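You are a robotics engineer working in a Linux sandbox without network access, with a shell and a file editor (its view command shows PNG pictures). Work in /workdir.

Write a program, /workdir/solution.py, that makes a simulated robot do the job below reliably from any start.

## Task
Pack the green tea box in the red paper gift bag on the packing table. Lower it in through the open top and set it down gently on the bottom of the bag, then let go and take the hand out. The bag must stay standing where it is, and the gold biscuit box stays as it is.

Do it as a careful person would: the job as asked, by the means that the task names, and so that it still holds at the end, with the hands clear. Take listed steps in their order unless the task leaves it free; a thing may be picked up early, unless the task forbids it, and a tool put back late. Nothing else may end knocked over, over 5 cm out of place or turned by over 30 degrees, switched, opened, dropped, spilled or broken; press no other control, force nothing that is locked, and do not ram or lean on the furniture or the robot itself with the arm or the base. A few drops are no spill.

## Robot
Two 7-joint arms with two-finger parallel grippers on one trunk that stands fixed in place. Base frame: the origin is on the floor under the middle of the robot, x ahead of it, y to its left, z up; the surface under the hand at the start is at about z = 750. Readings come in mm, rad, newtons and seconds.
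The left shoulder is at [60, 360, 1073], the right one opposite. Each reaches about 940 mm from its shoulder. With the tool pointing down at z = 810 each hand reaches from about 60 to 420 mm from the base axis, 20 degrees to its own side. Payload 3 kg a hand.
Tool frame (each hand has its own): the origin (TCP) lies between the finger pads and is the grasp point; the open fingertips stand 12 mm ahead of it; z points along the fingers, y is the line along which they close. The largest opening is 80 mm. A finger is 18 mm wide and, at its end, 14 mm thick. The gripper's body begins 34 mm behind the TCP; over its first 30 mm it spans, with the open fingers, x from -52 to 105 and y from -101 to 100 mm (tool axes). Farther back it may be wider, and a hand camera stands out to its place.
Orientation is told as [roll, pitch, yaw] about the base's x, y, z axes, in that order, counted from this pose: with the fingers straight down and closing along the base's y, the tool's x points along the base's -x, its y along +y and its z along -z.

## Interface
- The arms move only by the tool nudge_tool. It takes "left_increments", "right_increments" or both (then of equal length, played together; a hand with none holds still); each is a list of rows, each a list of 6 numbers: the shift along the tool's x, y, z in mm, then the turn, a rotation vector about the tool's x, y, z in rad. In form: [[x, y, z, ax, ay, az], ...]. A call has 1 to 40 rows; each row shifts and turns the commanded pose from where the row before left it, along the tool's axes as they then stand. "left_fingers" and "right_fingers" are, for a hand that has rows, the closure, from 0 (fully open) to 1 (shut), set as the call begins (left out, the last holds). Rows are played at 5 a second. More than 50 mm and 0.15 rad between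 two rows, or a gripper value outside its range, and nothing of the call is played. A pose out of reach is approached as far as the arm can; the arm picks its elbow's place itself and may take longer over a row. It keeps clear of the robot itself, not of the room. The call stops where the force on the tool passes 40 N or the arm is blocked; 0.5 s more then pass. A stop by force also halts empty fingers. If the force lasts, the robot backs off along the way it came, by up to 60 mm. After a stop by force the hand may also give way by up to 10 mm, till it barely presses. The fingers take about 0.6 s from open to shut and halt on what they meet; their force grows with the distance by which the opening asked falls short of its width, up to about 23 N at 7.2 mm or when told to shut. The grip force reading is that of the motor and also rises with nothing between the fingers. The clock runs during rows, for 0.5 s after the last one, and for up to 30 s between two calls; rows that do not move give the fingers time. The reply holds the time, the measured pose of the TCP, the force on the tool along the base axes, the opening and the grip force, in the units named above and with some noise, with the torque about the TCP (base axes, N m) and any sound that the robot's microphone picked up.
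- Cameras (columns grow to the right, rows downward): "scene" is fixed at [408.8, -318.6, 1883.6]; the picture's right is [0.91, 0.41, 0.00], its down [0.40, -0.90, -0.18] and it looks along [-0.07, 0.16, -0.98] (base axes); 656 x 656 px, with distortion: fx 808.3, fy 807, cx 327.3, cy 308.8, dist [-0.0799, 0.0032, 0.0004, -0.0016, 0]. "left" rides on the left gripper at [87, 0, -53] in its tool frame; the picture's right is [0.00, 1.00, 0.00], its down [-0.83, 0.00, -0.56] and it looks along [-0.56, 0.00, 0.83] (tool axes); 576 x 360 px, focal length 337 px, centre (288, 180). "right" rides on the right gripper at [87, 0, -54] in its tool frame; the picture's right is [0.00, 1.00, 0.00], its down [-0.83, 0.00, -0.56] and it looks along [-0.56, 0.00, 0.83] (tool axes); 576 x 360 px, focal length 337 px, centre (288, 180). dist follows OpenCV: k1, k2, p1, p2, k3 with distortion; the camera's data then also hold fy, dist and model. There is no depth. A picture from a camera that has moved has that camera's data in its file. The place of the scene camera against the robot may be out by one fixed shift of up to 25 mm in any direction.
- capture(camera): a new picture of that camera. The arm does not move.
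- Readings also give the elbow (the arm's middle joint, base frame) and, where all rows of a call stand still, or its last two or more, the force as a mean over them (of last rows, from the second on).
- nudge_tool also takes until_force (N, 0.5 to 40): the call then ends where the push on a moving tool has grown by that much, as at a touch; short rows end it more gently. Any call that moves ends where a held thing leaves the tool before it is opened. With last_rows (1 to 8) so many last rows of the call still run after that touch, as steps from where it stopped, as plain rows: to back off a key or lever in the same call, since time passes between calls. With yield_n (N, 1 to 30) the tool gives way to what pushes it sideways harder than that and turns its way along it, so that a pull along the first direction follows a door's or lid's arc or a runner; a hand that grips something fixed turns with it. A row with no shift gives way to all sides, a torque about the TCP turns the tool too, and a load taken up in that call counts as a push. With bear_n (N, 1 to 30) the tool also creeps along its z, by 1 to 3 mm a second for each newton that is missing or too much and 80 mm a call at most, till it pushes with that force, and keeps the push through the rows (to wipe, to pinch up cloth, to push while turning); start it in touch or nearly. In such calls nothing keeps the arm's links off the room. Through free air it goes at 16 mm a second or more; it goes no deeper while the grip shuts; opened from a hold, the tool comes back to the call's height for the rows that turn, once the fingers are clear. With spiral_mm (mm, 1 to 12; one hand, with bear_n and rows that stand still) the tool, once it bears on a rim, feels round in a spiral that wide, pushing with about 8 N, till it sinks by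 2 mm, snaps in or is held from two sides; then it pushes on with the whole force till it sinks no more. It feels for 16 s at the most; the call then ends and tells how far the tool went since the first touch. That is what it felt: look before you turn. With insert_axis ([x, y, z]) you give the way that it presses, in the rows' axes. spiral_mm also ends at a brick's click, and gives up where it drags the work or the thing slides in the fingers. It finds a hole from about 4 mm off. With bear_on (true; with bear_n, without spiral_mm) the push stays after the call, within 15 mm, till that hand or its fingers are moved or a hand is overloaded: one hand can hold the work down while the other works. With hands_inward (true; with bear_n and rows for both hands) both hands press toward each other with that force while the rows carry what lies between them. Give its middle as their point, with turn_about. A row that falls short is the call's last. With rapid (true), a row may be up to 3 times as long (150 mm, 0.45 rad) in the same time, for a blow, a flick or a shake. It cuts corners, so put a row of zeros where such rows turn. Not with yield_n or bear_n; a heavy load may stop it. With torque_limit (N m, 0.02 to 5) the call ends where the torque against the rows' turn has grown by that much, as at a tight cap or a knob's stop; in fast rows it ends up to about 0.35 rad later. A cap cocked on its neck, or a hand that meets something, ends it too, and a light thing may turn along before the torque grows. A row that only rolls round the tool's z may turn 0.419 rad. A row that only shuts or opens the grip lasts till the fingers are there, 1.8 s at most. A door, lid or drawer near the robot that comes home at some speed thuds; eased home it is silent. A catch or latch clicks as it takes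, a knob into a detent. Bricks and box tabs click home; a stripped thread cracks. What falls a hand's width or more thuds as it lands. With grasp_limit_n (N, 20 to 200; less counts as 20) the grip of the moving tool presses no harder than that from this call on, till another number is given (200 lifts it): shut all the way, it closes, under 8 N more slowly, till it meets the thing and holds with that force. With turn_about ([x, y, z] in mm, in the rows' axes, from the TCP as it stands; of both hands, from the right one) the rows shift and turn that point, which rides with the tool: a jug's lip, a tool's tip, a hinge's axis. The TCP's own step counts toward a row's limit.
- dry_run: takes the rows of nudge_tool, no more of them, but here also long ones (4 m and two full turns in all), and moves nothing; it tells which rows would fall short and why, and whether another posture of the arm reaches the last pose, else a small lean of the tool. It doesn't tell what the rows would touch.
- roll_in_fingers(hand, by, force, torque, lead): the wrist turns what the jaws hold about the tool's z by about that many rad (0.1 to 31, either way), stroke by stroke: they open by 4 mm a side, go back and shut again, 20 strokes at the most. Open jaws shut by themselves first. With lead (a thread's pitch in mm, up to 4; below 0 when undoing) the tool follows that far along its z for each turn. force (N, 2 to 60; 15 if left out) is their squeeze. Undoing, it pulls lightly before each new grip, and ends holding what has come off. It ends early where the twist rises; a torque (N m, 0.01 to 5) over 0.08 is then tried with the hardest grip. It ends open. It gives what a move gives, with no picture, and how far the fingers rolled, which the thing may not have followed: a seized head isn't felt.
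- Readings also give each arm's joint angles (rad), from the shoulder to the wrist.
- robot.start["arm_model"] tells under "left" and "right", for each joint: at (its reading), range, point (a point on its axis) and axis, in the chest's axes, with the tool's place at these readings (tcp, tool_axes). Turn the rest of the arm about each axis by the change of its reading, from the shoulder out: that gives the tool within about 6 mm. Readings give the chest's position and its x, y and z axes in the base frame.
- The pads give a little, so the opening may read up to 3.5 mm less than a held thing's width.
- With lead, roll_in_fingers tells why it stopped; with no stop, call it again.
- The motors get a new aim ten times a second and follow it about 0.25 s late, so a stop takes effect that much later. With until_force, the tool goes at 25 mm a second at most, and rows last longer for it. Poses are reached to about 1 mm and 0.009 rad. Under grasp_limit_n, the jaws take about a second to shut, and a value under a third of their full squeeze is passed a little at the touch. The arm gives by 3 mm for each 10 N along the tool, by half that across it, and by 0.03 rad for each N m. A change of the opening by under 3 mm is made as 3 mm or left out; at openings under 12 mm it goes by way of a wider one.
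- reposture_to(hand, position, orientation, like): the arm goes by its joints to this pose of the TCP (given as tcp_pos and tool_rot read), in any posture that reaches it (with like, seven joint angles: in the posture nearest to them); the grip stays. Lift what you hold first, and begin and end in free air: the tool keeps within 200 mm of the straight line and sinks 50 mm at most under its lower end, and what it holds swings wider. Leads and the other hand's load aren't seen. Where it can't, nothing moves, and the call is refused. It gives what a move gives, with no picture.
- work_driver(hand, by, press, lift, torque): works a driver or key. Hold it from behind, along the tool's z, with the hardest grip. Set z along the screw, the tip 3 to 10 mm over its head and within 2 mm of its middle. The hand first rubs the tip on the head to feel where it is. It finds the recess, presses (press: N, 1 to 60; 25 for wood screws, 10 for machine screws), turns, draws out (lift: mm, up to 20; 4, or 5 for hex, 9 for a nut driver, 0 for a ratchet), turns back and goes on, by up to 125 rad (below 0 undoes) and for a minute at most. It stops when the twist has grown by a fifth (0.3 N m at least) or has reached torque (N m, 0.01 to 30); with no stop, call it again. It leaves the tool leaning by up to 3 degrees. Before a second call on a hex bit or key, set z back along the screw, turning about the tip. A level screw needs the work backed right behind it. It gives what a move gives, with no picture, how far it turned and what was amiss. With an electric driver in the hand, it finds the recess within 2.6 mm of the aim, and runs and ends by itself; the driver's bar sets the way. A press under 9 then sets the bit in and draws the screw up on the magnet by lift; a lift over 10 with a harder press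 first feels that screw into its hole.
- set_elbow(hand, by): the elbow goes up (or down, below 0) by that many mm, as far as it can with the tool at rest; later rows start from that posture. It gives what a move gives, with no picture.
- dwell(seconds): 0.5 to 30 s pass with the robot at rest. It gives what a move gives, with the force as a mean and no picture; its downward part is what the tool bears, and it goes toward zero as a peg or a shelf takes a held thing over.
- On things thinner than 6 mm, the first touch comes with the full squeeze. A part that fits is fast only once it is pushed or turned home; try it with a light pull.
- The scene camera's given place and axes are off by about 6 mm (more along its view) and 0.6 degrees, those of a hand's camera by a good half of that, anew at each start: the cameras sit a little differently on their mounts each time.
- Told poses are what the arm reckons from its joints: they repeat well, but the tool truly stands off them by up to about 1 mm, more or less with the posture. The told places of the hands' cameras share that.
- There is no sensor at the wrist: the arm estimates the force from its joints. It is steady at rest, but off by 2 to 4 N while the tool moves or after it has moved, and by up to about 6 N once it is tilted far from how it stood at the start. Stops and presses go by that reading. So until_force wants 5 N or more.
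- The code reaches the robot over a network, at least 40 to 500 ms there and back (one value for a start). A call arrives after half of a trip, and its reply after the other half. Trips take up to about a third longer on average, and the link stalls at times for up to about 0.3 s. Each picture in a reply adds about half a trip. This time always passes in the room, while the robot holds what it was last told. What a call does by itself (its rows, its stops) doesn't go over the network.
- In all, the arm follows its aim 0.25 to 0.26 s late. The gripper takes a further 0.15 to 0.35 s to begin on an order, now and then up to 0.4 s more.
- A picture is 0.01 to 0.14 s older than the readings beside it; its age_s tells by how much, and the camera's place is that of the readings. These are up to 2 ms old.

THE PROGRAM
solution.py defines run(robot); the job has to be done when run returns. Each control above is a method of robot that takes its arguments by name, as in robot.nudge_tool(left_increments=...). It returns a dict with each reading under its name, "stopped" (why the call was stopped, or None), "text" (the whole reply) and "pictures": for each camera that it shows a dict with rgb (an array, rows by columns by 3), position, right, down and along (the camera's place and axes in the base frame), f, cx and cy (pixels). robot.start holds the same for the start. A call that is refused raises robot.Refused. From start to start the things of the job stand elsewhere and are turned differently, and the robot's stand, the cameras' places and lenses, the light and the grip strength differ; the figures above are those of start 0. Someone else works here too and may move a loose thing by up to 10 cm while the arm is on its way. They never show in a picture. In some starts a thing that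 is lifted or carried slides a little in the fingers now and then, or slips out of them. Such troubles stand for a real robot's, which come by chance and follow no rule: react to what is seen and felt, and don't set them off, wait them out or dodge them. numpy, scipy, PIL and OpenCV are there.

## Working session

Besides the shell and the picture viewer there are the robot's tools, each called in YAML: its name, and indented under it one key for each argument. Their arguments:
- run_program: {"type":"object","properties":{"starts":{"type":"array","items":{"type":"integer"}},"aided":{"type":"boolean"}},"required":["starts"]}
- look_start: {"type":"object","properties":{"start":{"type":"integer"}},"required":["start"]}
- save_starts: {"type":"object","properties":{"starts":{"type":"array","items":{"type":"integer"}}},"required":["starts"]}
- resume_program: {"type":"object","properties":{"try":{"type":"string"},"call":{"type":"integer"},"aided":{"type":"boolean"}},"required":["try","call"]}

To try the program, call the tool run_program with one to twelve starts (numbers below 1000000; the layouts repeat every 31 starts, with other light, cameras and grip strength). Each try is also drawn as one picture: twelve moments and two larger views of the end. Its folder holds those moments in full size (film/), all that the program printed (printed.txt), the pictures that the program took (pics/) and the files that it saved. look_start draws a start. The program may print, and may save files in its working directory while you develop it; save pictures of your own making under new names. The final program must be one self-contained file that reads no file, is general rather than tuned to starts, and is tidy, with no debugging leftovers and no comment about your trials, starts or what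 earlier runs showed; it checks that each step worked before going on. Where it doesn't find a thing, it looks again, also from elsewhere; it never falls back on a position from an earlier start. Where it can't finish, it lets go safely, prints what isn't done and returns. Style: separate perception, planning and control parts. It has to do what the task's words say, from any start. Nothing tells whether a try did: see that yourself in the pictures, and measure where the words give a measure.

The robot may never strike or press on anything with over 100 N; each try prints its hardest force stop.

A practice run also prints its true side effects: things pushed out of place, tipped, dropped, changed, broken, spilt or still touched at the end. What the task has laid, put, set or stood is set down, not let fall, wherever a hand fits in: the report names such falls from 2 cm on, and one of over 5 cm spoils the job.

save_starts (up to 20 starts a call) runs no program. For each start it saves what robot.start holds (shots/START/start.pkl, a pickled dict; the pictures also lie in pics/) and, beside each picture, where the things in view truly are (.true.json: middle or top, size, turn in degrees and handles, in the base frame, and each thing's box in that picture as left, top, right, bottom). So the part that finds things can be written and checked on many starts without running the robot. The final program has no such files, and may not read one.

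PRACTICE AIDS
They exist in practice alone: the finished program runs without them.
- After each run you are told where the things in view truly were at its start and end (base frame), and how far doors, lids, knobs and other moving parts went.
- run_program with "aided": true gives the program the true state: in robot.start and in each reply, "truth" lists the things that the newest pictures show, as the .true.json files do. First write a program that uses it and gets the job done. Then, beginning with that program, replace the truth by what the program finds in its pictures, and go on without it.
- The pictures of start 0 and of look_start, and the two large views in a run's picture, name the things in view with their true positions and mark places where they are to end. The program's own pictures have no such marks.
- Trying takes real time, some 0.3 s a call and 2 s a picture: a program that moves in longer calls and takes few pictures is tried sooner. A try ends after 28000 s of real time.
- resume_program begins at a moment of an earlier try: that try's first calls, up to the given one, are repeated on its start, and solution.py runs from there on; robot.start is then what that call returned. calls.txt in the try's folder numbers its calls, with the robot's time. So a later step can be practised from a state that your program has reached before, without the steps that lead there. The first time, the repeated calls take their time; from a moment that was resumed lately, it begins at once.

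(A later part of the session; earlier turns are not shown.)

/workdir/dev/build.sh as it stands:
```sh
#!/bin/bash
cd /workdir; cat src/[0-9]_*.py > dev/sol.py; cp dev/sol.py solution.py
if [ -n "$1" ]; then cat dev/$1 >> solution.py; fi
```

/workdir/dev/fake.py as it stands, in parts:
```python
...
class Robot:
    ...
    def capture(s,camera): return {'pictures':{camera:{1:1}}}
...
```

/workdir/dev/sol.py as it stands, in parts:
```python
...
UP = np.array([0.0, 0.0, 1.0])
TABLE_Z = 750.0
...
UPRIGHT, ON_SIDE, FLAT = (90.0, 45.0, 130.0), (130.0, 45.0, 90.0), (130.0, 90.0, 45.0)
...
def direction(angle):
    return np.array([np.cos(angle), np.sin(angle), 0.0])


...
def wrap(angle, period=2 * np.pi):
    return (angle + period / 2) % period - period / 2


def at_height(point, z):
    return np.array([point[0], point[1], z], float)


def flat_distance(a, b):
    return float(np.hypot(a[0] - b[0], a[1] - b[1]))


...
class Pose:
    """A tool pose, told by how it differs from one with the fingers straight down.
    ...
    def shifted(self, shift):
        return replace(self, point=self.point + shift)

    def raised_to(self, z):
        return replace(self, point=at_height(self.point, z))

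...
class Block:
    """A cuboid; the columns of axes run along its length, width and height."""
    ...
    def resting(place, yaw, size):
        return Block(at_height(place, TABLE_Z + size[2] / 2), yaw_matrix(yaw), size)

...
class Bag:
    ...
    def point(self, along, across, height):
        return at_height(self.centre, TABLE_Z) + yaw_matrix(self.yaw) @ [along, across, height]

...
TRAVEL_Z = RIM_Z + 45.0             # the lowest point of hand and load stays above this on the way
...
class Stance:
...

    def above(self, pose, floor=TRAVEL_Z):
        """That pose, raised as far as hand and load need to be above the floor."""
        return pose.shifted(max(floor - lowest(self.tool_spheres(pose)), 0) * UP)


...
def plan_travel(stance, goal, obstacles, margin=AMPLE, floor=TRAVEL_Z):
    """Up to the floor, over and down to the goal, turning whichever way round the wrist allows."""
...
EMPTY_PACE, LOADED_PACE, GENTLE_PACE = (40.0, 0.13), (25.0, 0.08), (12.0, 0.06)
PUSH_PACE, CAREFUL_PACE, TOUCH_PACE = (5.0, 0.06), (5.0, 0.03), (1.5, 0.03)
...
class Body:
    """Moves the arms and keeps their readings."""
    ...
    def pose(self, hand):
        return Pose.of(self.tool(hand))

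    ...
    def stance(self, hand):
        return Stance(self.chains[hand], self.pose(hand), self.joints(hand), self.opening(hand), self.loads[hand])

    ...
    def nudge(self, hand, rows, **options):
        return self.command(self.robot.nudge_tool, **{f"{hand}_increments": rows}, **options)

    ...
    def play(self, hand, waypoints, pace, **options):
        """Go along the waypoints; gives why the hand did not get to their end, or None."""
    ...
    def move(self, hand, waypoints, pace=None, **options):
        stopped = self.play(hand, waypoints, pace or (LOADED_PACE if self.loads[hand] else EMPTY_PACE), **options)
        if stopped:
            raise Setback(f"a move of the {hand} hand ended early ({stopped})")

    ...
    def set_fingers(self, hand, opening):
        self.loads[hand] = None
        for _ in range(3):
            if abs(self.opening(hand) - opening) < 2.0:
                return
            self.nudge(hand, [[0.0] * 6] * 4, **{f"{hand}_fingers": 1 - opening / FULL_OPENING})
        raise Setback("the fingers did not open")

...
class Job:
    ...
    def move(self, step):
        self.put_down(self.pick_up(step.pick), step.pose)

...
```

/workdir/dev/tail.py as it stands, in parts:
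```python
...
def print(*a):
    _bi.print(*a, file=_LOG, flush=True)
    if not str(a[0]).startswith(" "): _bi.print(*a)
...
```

View /workdir/dev/m.png

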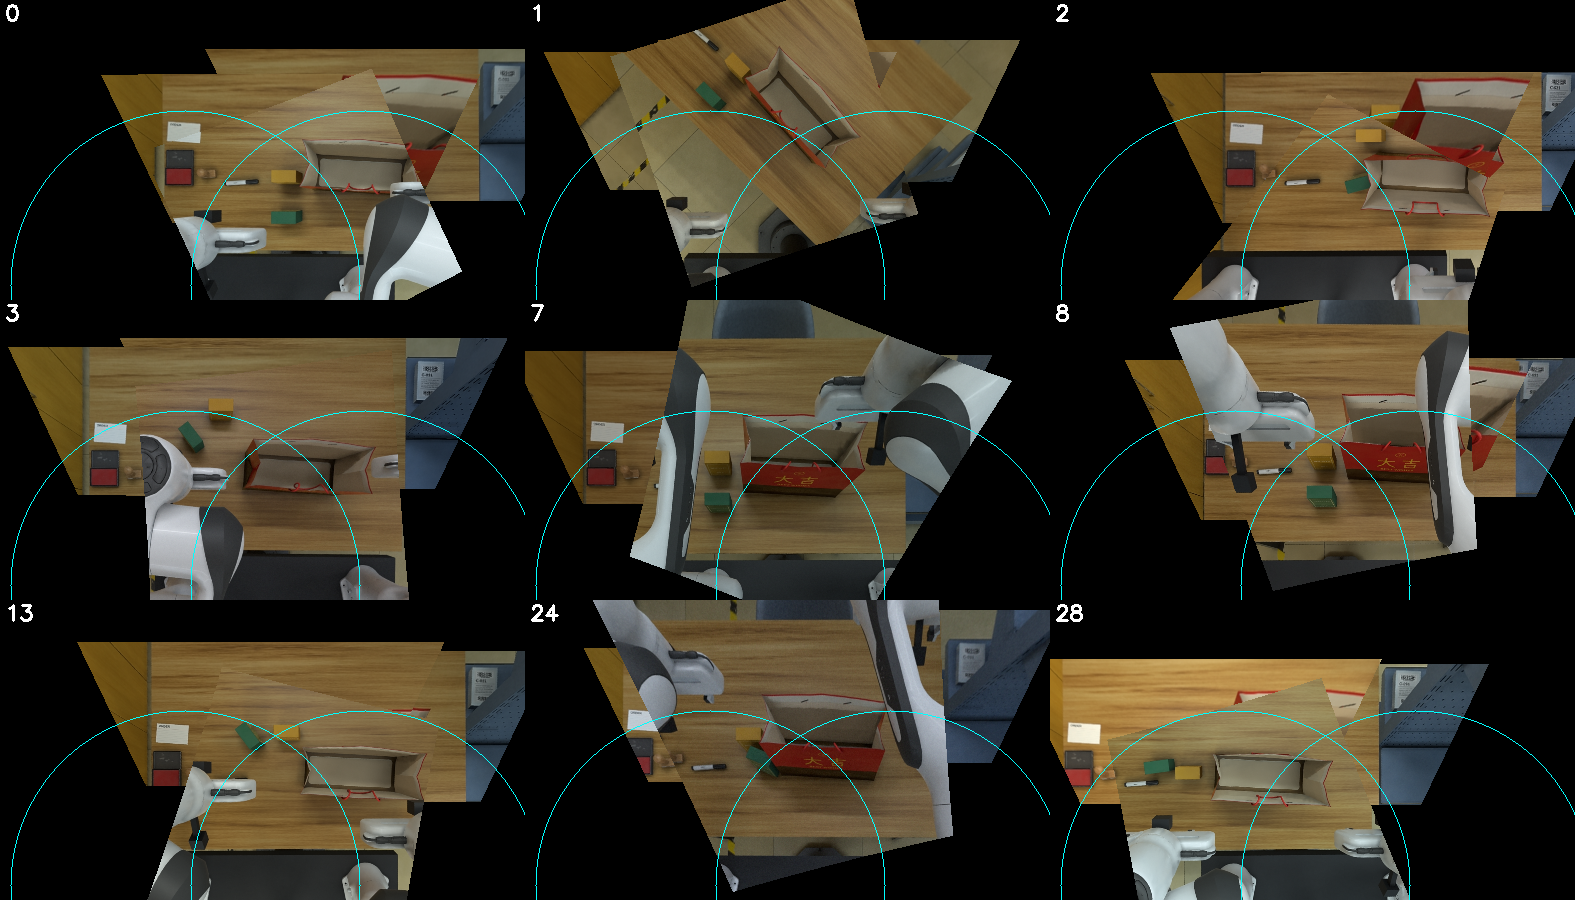

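```bash
cd /workdir; sed -n 25,42p runs/031_start32/calls.txt | cut -c1-160; sed -n '/^def _tea/,/^def run/p' dev/tail_flat.py; sed -n '/^def run/,$p' runs/027_start2/solution.py | head -5; cat dev/tail_x.py | tail -20
```

```text
25 90.8 s nudge_tool
26 92.5 s nudge_tool
27 95.6 s nudge_tool
28 98.9 s nudge_tool
29 107.6 s nudge_tool
30 109.7 s nudge_tool
31 114.4 s reposture_to
32 119.2 s nudge_tool
33 119.4 s capture
34 129.2 s nudge_tool
35 131.9 s nudge_tool
36 132.1 s capture
37 134.8 s nudge_tool
38 135.0 s capture
39 135.7 s capture
40 136.1 s capture
41 136.4 s capture
42 139.5 s nudge_tool
def _tea(r):
    t = r.get("truth"); t = t["things"] if isinstance(t, dict) else t
    return [(x['centre'], x['yaw'], x['tilt'], x['foot_top_z']) for x in t if x["name"] == "tea box"]
def run(robot):
def run(robot):
    Job(robot).run()

np.set_printoptions(suppress=True, linewidth=200, precision=1)
def _tea(r):

np.set_printoptions(suppress=True, linewidth=200, precision=2)
def run(robot):
    job = Job(robot); body = job.body; hand = "left"
    def rep(tag):
        r = body.readings; print(tag, r["time"], body.pose(hand).point, body.joints(hand), r[hand + "_elbow"], body.chains[hand].forward(body.joints(hand))[0][3], r["text"][-160:].replace("\n", " | ") if "elbow" == tag else "")
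    def elbow(by):
        body.readings = robot.set_elbow(hand=hand, by=by); rep("elbow")
    rep("start")
    for p, hd, ln in (((774, 322, 1193), 45, -26), ((758, 181, 1178), 90, -26), ((500, 500, 1200), -120, 22), ((400, 100, 1200), -10, 22)):
        m = plan_travel(body.stance(hand), Pose(np.array(p, float), np.radians(hd), np.radians(ln)), [])
        if not m: print("no plan"); continue
        job.travel(m); print("predicted", m.end.joints); rep("moved")
        elbow(300)
    elbow(-60); elbow(20); elbow(300)
```

```bash
cd /workdir; cat > dev/tail_drag.py <<'EOF'


np.set_printoptions(suppress=True, linewidth=200, precision=1)
def _tea(robot):
    for cam in ("left", "scene"):
        t = robot.capture(camera=cam).get("truth"); t = t["things"] if isinstance(t, dict) else t
        for x in t:
            if x["name"] == "tea box": return Block.resting(x['centre'], np.radians(x['yaw'] + 90), FLAT), x['centre'][2]
def run(robot):
    body = Body(robot); hand = "left"
    body.move("right", [Pose(np.array([380, -480, 1326.]), np.radians(150), 0.0)])
    A, B = np.array([520, 60, 750.]), np.array([410, -50, 750.])
    box, z = _tea(robot)
    # heading against the box's length, lean, offset along tool x, opening, press, turn
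    for k, (hd, lean, off, opening, press, turn) in enumerate(((0, 0, 0, 56, 5, 0), (90, 0, 0, 80, 5, 60), (0, 30, 40, 56, 5, -60), (90, -30, -30, 70, 3, 45), (90, 45, 30, 56, 5, -45), (0, 0, 45, 30, 7, 60))):
        goal = Block.resting((B, A)[k % 2], box.yaw + np.radians(turn), FLAT)
        h0 = box.yaw + np.radians(hd); h0 = np.radians(150) + wrap(h0 - np.radians(150), np.pi); h0 = wrap(h0)
        ln = np.radians(lean); low = 12 * np.cos(ln) + 9 * abs(np.sin(ln))
        p0 = Pose(at_height(box.centre, 795 + low) + off * direction(h0), h0, ln)
        p1 = Pose(at_height(goal.centre, 795 + low - press) + off * direction(h0 + np.radians(turn)), h0 + np.radians(turn), ln)
        body.set_fingers(hand, opening)
        m = plan_travel(body.stance(hand), p0.shifted(25 * UP), [], floor=TABLE_Z + 150 if k else TRAVEL_Z)
        if not m: print("no plan"); continue
        body.move(hand, m.waypoints)
        s = body.play(hand, [p0.shifted(-8 * UP)], TOUCH_PACE, until_force=6.0); zt = body.pose(hand).point[2] - p0.point[2]; F0 = body.readings[hand + "_wrist_force"]
        body.move(hand, [p0.shifted(-press * UP)] * 2, PUSH_PACE); F1 = body.readings[hand + "_wrist_force"]; z1 = body.pose(hand).point[2] - p0.point[2]
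        s2 = body.play(hand, [p1], (8.0, 0.06)); F2 = body.readings[hand + "_wrist_force"]
        body.move(hand, [body.pose(hand).shifted(110 * UP)], GENTLE_PACE)
        box, z = _tea(robot)
        print((hd, lean, off, opening, press, turn), f"touch {zt:.1f}", F0, f"pressed {z1:.1f}", F1, F2, s2, "miss", (box.centre - goal.centre)[:2], f"{np.degrees(wrap(box.yaw - goal.yaw, np.pi)):.0f}", z)
EOF
bash dev/build.sh tail_drag.py
```

```text
(no output)
```

resume_program:
  try: "031_start32"
  call: 36
  aided: true

```text
start 32: the program ran to its end; ended at 215 s after 31 calls; force stops 3, the hardest at 40 N; side effects: none; picture: runs/032_start32/film.png
truly, at the start (base frame, mm): tea box middle [813.0, 361.0, 815.0], turned -135.0 degrees; red gift bag middle [743.0, 35.0, 883.0]; red cord middle [700.0, 83.0, 1009.0]
truly, at the end (base frame, mm): tea box middle [515.0, 48.0, 772.0], turned -118.0 degrees; red gift bag middle [755.0, 19.0, 883.0]; red cord middle [708.0, 64.0, 1009.0]; white box middle [236.0, -731.0, 1201.0], turned -135.0 degrees; shoe box lid middle [210.0, -727.0, 1155.0], turned to -0.0 degrees (shut 0.0, open 150.0); shoe box middle [200.0, -737.0, 1086.0], turned -135.0 degrees
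truly, parts that move: shoe box lid turns from 0 (shut) to 150 (open) degrees: -0 at the start, -0 to -0 on the way, -0 at the end
(0, 0, 0, 56, 5, 0) touch 0.7 [-0.4, 0.2, 2.9] pressed 0.0 [-3.1, 5.3, 16.0] [-0.3, -1.1, 1.2] stopped in row 20 (left hand): the force on the tool passed its limit at 40 N (the readings are from after the stop); the commanded pose is now the measured one miss [27. 20.] 0 772.0
(90, 0, 0, 80, 5, 60) touch 0.5 [-0.8, 0.2, 1.5] pressed 0.0 [-2.6, 1.0, 11.9] [-2.3, -0.4, 1.8] stopped in row 14 (left hand): the force on the tool passed its limit at 40 N (the readings are from after the stop); the commanded pose is now the measured one miss [-27. -39.] -26 772.0
no plan
(90, -30, -30, 70, 3, 45) touch 0.5 [-1.2, -0.1, -0.2] pressed 0.1 [-1.2, -1.1, 8.0] [-0.5, -6.8, 14.1] None miss [-15.  -8.] -22 772.0
no plan
(0, 0, 45, 30, 7, 60) touch 0.4 [-0.5, 0.6, 0.5] pressed -0.2 [-5.3, 6.1, 18.9] [-1.4, 1.3, 1.3] stopped in row 7 (left hand): the force on the tool passed its limit at 40 N (the readings are from after the stop); the commanded pose is now the measured one miss [ -5. -12.] -50 772.0
```

```bash
cd /workdir; python3 - <<'EOF'
p='dev/tail_drag.py'; s=open(p).read()
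s=s.replace("((0, 0, 0, 56, 5, 0), (90, 0, 0, 80, 5, 60), (0, 30, 40, 56, 5, -60), (90, -30, -30, 70, 3, 45), (90, 45, 30, 56, 5, -45), (0, 0, 45, 30, 7, 60))",
"((0, 0, 0, 56, 10, 0), (90, 0, 0, 80, 10, 60), (0, 30, 40, 60, 10, -60), (90, -30, -30, 80, 10, 45), (90, 45, 30, 80, 10, -45), (0, 0, 45, 60, 14, 60), (90, 0, 30, 80, 7, -80), (90, 0, 0, 80, 14, 80))")
s=s.replace("795 + low - press)","795 + low)")
s=s.replace("""        body.move(hand, [p0.shifted(-press * UP)] * 2, PUSH_PACE);""","""        body.nudge(hand, [[0.0] * 6] * 3, bear_n=press);""")
s=s.replace("""s2 = body.play(hand, [p1], (8.0, 0.06));""","""s2 = body.play(hand, [p1.raised_to(body.pose(hand).point[2])], (6.0, 0.06), bear_n=press);""")
s=s.replace("""h0 = box.yaw + np.radians(hd); h0 = np.radians(150) + wrap(h0 - np.radians(150), np.pi); h0 = wrap(h0)""","""h0 = box.yaw + np.radians(hd); h0 = np.radians(150) + wrap(h0 - np.radians(150), np.pi); h0 = wrap(h0)""")
s=s.replace("floor=TABLE_Z + 150 if k else TRAVEL_Z","floor=TRAVEL_Z")
open(p,'w').write(s)
EOF
bash dev/build.sh tail_drag.py
```

```text
(no output)
```

resume_program:
  try: "031_start32"
  call: 36
  aided: true

```text
start 32: the program ran to its end; ended at 279 s after 49 calls; force stops 5, the hardest at 40 N; side effects: gift bag was pushed out of place; picture: runs/033_start32/film.png
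truly, at the start (base frame, mm): tea box middle [813.0, 361.0, 815.0], turned -135.0 degrees; red gift bag middle [743.0, 35.0, 883.0]; red cord middle [700.0, 83.0, 1009.0]
truly, at the end (base frame, mm): tea box middle [518.0, 54.0, 772.0], turned -161.0 degrees; red gift bag middle [830.0, 158.0, 883.0]; white box middle [236.0, -731.0, 1201.0], turned -135.0 degrees; red cord middle [809.0, 219.0, 1009.0]; shoe box lid middle [210.0, -727.0, 1155.0], turned to -0.0 degrees (shut 0.0, open 150.0); shoe box middle [200.0, -737.0, 1086.0], turned -135.0 degrees
truly, parts that move: shoe box lid turns from 0 (shut) to 150 (open) degrees: -0 at the start, -0 to -0 on the way, -0 at the end
(0, 0, 0, 56, 10, 0) touch 0.6 [-0.1, 0.6, 2.1] pressed 0.3 [-1.8, 2.3, 9.4] [-1.4, 0.5, -0.4] stopped in row 4 (left hand): the force on the tool passed its limit at 40 N (the readings are from after the stop); the commanded pose is now the measured one miss [121. 114.] 0 772.0
(90, 0, 0, 80, 10, 60) touch 0.4 [0.1, 0.5, 0.4] pressed 0.0 [-2.0, 0.6, 10.4] [-0.6, 0.4, 1.5] stopped in row 10 (left hand): the force on the tool passed its limit at 40 N (the readings are from after the stop); the commanded pose is now the measured one miss [6. 2.] -54 772.0
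(0, 30, 40, 60, 10, -60) touch 0.5 [-0.7, 0.2, 2.0] pressed -0.2 [-2.1, 4.1, 11.3] [1.1, 2.7, 6.7] None miss [50.  3.] 33 772.0
(90, -30, -30, 80, 10, 45) touch 0.4 [-0.5, -0.3, 0.5] pressed 0.1 [3.0, -2.7, 9.1] [-0.3, -6.1, 16.3] None miss [-2. -1.] -1 772.0
no plan
(0, 0, 45, 60, 14, 60) touch 0.6 [0.7, 0.1, 1.7] pressed 0.1 [-3.1, 2.4, 12.9] [-0.6, -0.2, 1.1] stopped in row 4 (left hand): the force on the tool passed its limit at 40 N (the readings are from after the stop); the commanded pose is now the measured one miss [ 0. -2.] -58 772.0
(90, 0, 30, 80, 7, -80) touch 0.5 [-1.6, 0.6, -0.1] pressed 0.2 [-3.6, 2.2, 7.1] [-0.1, 0.3, 1.5] stopped in row 5 (left hand): the force on the tool passed its limit at 40 N (the readings are from after the stop); the commanded pose is now the measured one miss [108. 105.] 78 772.0
(90, 0, 0, 80, 14, 80) touch 0.4 [-0.9, 0.4, 1.4] pressed -0.1 [-4.9, 3.1, 14.3] [-0.2, -1.4, 1.9] stopped in row 5 (left hand): the force on the tool passed its limit at 40 N (the readings are from after the stop); the commanded pose is now the measured one miss [-2. -6.] -79 772.0
```

View /workdir/runs/033_start32/film.png

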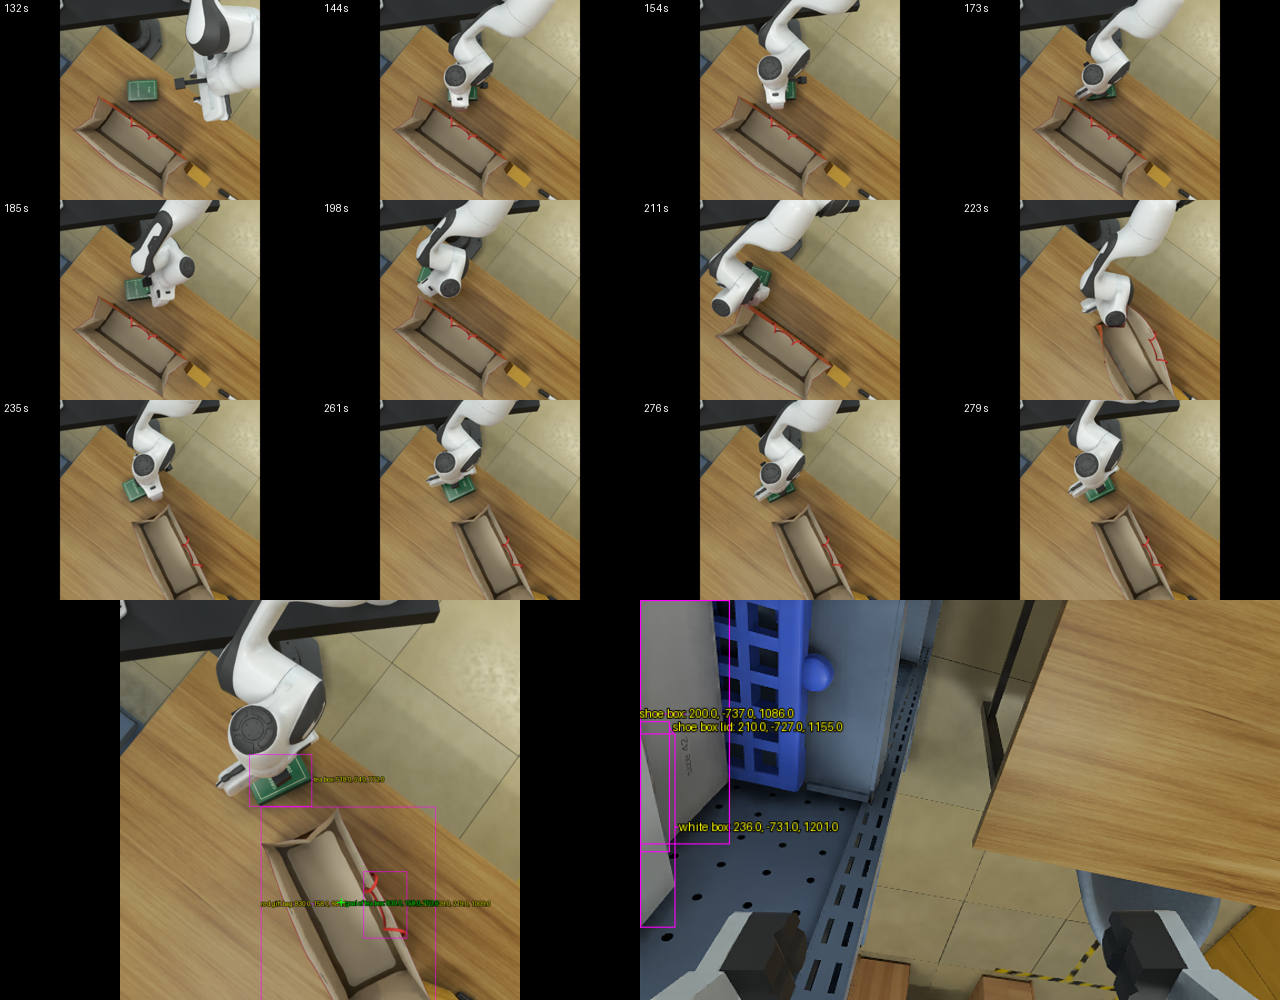

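```bash
cd /workdir; cat > dev/tail_drag.py <<'EOF'


np.set_printoptions(suppress=True, linewidth=200, precision=1)
def _tea(robot):
    for cam in ("left", "scene"):
        t = robot.capture(camera=cam).get("truth"); t = t["things"] if isinstance(t, dict) else t
        for x in t:
            if x["name"] == "tea box": return Block.resting(x['centre'], np.radians(x['yaw'] + 90), FLAT), x['centre'][2]
def run(robot):
    body = Body(robot); hand = "left"
    body.move("right", [Pose(np.array([380, -430, 1326.]), np.radians(150), 0.0)])
    A, B = np.array([490, 55, 750.]), np.array([410, -25, 750.])
    box, z = _tea(robot); first = True
    for k, (lean, press, speed, turn) in enumerate(((0, 5, 3, 0), (0, 5, 6, 0), (0, 10, 3, 0), (0, 10, 1.5, 0), (0, 3, 5, 0), (0, 6, 3, 40), (15, 8, 6, -40), (15, 8, 6, 0))):
        goal = Block.resting(max((A, B), key=lambda p: flat_distance(p, box.centre)), box.yaw + np.radians(turn), FLAT)
        h0 = box.yaw + np.pi / 2; h0 = np.radians(150) + wrap(h0 - np.radians(150), np.pi); h0 = wrap(h0)
        ln = np.radians(lean); low = 12 * np.cos(ln) + 9 * abs(np.sin(ln))
        p0 = Pose(at_height(box.centre, 795 + low), h0, ln)
        p1 = Pose(at_height(goal.centre, 795 + low), h0 + np.radians(turn), ln)
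        body.set_fingers(hand, 80)
        if first: body.move(hand, plan_travel(body.stance(hand), p0.shifted(15 * UP), []).waypoints); first = False
        else: body.move(hand, [p0.shifted(60 * UP), p0.shifted(15 * UP)], GENTLE_PACE)
        s = body.play(hand, [p0.shifted(-8 * UP)], TOUCH_PACE, until_force=6.0); t0 = body.readings["time"]
        s2 = body.play(hand, [p1.raised_to(body.pose(hand).point[2])], (speed, 0.06), bear_n=press); F2 = body.readings[hand + "_wrist_force"]
        txt = body.readings["text"]; t1 = body.readings["time"]; gone = body.pose(hand).point - p0.point
        body.move(hand, [body.pose(hand).shifted(80 * UP)], GENTLE_PACE)
        box, z = _tea(robot)
        print((lean, press, speed, turn), F2, (s2 or "")[:50], f"{t1 - t0:.1f}s gone", gone, "miss", (box.centre - goal.centre)[:2], f"{np.degrees(wrap(box.yaw - goal.yaw, np.pi)):.0f}", z)
    print(txt)
EOF
bash dev/build.sh tail_drag.py
```

```text
(no output)
```

resume_program:
  try: "031_start32"
  call: 36
  aided: true

```text
start 32: the program ran to its end; ended at 253 s after 44 calls; force stops 3, the hardest at 40 N; side effects: none; picture: runs/034_start32/film.png
truly, at the start (base frame, mm): tea box middle [813.0, 361.0, 815.0], turned -135.0 degrees; red gift bag middle [743.0, 35.0, 883.0]; red cord middle [700.0, 83.0, 1009.0]
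truly, at the end (base frame, mm): tea box middle [417.0, -20.0, 772.0], turned 177.0 degrees; red gift bag middle [755.0, 19.0, 883.0]; red cord middle [708.0, 64.0, 1009.0]; shoe box middle [200.0, -737.0, 1086.0], turned -135.0 degrees
(0, 5, 3, 0) [-2.1, 1.8, 4.8] stopped in row 25 (left hand): the force on the to 5.6s gone [-53.2 -40.1   0.5] miss [95. 71.] 0 772.0
(0, 5, 6, 0) [-1.5, 1.1, 3.6] stopped in row 8 (left hand): the force on the too 2.3s gone [-31.4 -23.3   0.3] miss [85. 64.] 0 772.0
(0, 10, 3, 0) [3.1, -0.4, 9.2]  7.9s gone [-83.7 -65.5   0.2] miss [5. 3.] 0 772.0
(0, 10, 1.5, 0) [-5.0, -4.4, 9.7]  15.8s gone [72.1 77.9  0.2] miss [-7. -9.] 0 772.0
(0, 3, 5, 0) [-1.7, 0.8, 1.1] stopped in row 8 (left hand): the force on the too 2.2s gone [-20.4 -20.9   0.6] miss [69. 67.] 0 772.0
(0, 6, 3, 40) [0.9, 4.4, 6.8]  7.4s gone [-68.4 -66.3   0.2] miss [25. 32.] -22 772.0
(15, 8, 6, -40) [-1.8, -1.0, 6.8]  3.1s gone [54.9 48.7  0.3] miss [-29. -15.] 25 772.0
(15, 8, 6, 0) [3.2, 4.9, 12.7]  3.5s gone [-47.8 -64.1  -0.2] miss [7. 5.] -1 772.0
time: 250.5
left_tcp_pos: [413.2, -24.1, 808.7]
left_tool_rot: [-0.002, -0.265, -0.028]
left_wrist_force: [3.2, 4.9, 12.7]
left_torque: [0.04, 0.15, 0.1]
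left_gripper_width: 79.7
left_grip_force: 0.1
left_joint angles: [0.295, 0.457, 0.475, 2.32, -1.108, 0.414, 1.709]
left_elbow: [244.9, 264.1, 1324.0]
right_tcp_pos: [379.4, -429.4, 1326.1]
right_tool_rot: [0.004, -0.002, -0.518]
right_wrist_force: [0.9, -2.7, -0.9]
right_torque: [0.24, 0.28, 0.11]
right_gripper_width: 79.9
right_grip_force: 0.1
right_joint angles: [0.042, -0.649, -0.152, 2.009, -0.093, 1.772, 0.419]
right_elbow: [-64.9, -378.0, 1374.1]
left joints allow a turn about the tool's z of: [5.411, -0.349]
chest position: [-0.0, 0.0, 1072.9]
chest axes: [[1.0, 0.0, 0.0001], [0.0, 1.0, -0.0002], [-0.0001, 0.0002, 1.0]]
stops so far: 3, the hardest at 40 N
```

```bash
cd /workdir; python3 - <<'EOF'
p='dev/tail_drag.py'; s=open(p).read()
s=s.replace("((0, 5, 3, 0), (0, 5, 6, 0), (0, 10, 3, 0), (0, 10, 1.5, 0), (0, 3, 5, 0), (0, 6, 3, 40), (15, 8, 6, -40), (15, 8, 6, 0))",
"((15, 15, 4, 0), (15, 15, 4, 40), (15, 15, 4, -40), (15, 20, 4, 40), (15, 20, 4, -40), (28, 15, 4, 30), (28, 15, 4, -30), (8, 15, 4, 40), (8, 15, 4, -40), (15, 15, 7, 0), (15, 15, 7, 0), (0, 18, 3, 30))")
s=s.replace("np.array([490, 55, 750.]), np.array([410, -25, 750.])","np.array([520, 85, 750.]), np.array([440, 5, 750.])").replace("    print(txt)\n","")
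open(p,'w').write(s)
EOF
bash dev/build.sh tail_drag.py
```

```text
(no output)
```

resume_program:
  try: "031_start32"
  call: 36
  aided: true

```text
start 32: the program crashed; ended at 211 s after 27 calls; force stops 0; side effects: none; picture: runs/035_start32/film.png
truly, at the start (base frame, mm): tea box middle [813.0, 361.0, 815.0], turned -135.0 degrees; red gift bag middle [743.0, 35.0, 883.0]; red cord middle [700.0, 83.0, 1009.0]
truly, at the end (base frame, mm): tea box middle [445.0, 6.0, 772.0], turned 163.0 degrees; red gift bag middle [755.0, 19.0, 883.0]; red cord middle [708.0, 64.0, 1009.0]; shoe box middle [200.0, -737.0, 1086.0], turned -135.0 degrees
(15, 15, 4, 0) [6.3, 4.0, 20.3]  6.7s gone [-89.8 -64.9  -0.1] miss [7. 1.] -1 772.0
(15, 15, 4, 40) [-3.5, -3.5, 11.1]  6.2s gone [73.3 75.8  0.1] miss [ -3. -12.] -9 772.0
(15, 15, 4, -40) [2.0, -0.5, 17.1]  5.9s gone [-74.5 -67.9  -0.1] miss [3. 1.] 2 772.0
(15, 20, 4, 40) [-2.8, -2.6, 18.6]  6.4s gone [79.1 76.8 -0.1] miss [-2. -8.] -7 772.0
Traceback (most recent call last):
  File "solution.py", line 1584, in run
    body.move(hand, [body.pose(hand).shifted(80 * UP)], GENTLE_PACE)
    ~~~~~~~~~^^^^^^^^^^^^^^^^^^^^^^^^^^^^^^^^^^^^^^^^^^^^^^^^^^^^^^^
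  File "solution.py", line 1223, in move
    raise Setback(f"a move of the {hand} hand ended early ({stopped})")
<run_path>.Setback: a move of the left hand ended early (the arm fell short)
```

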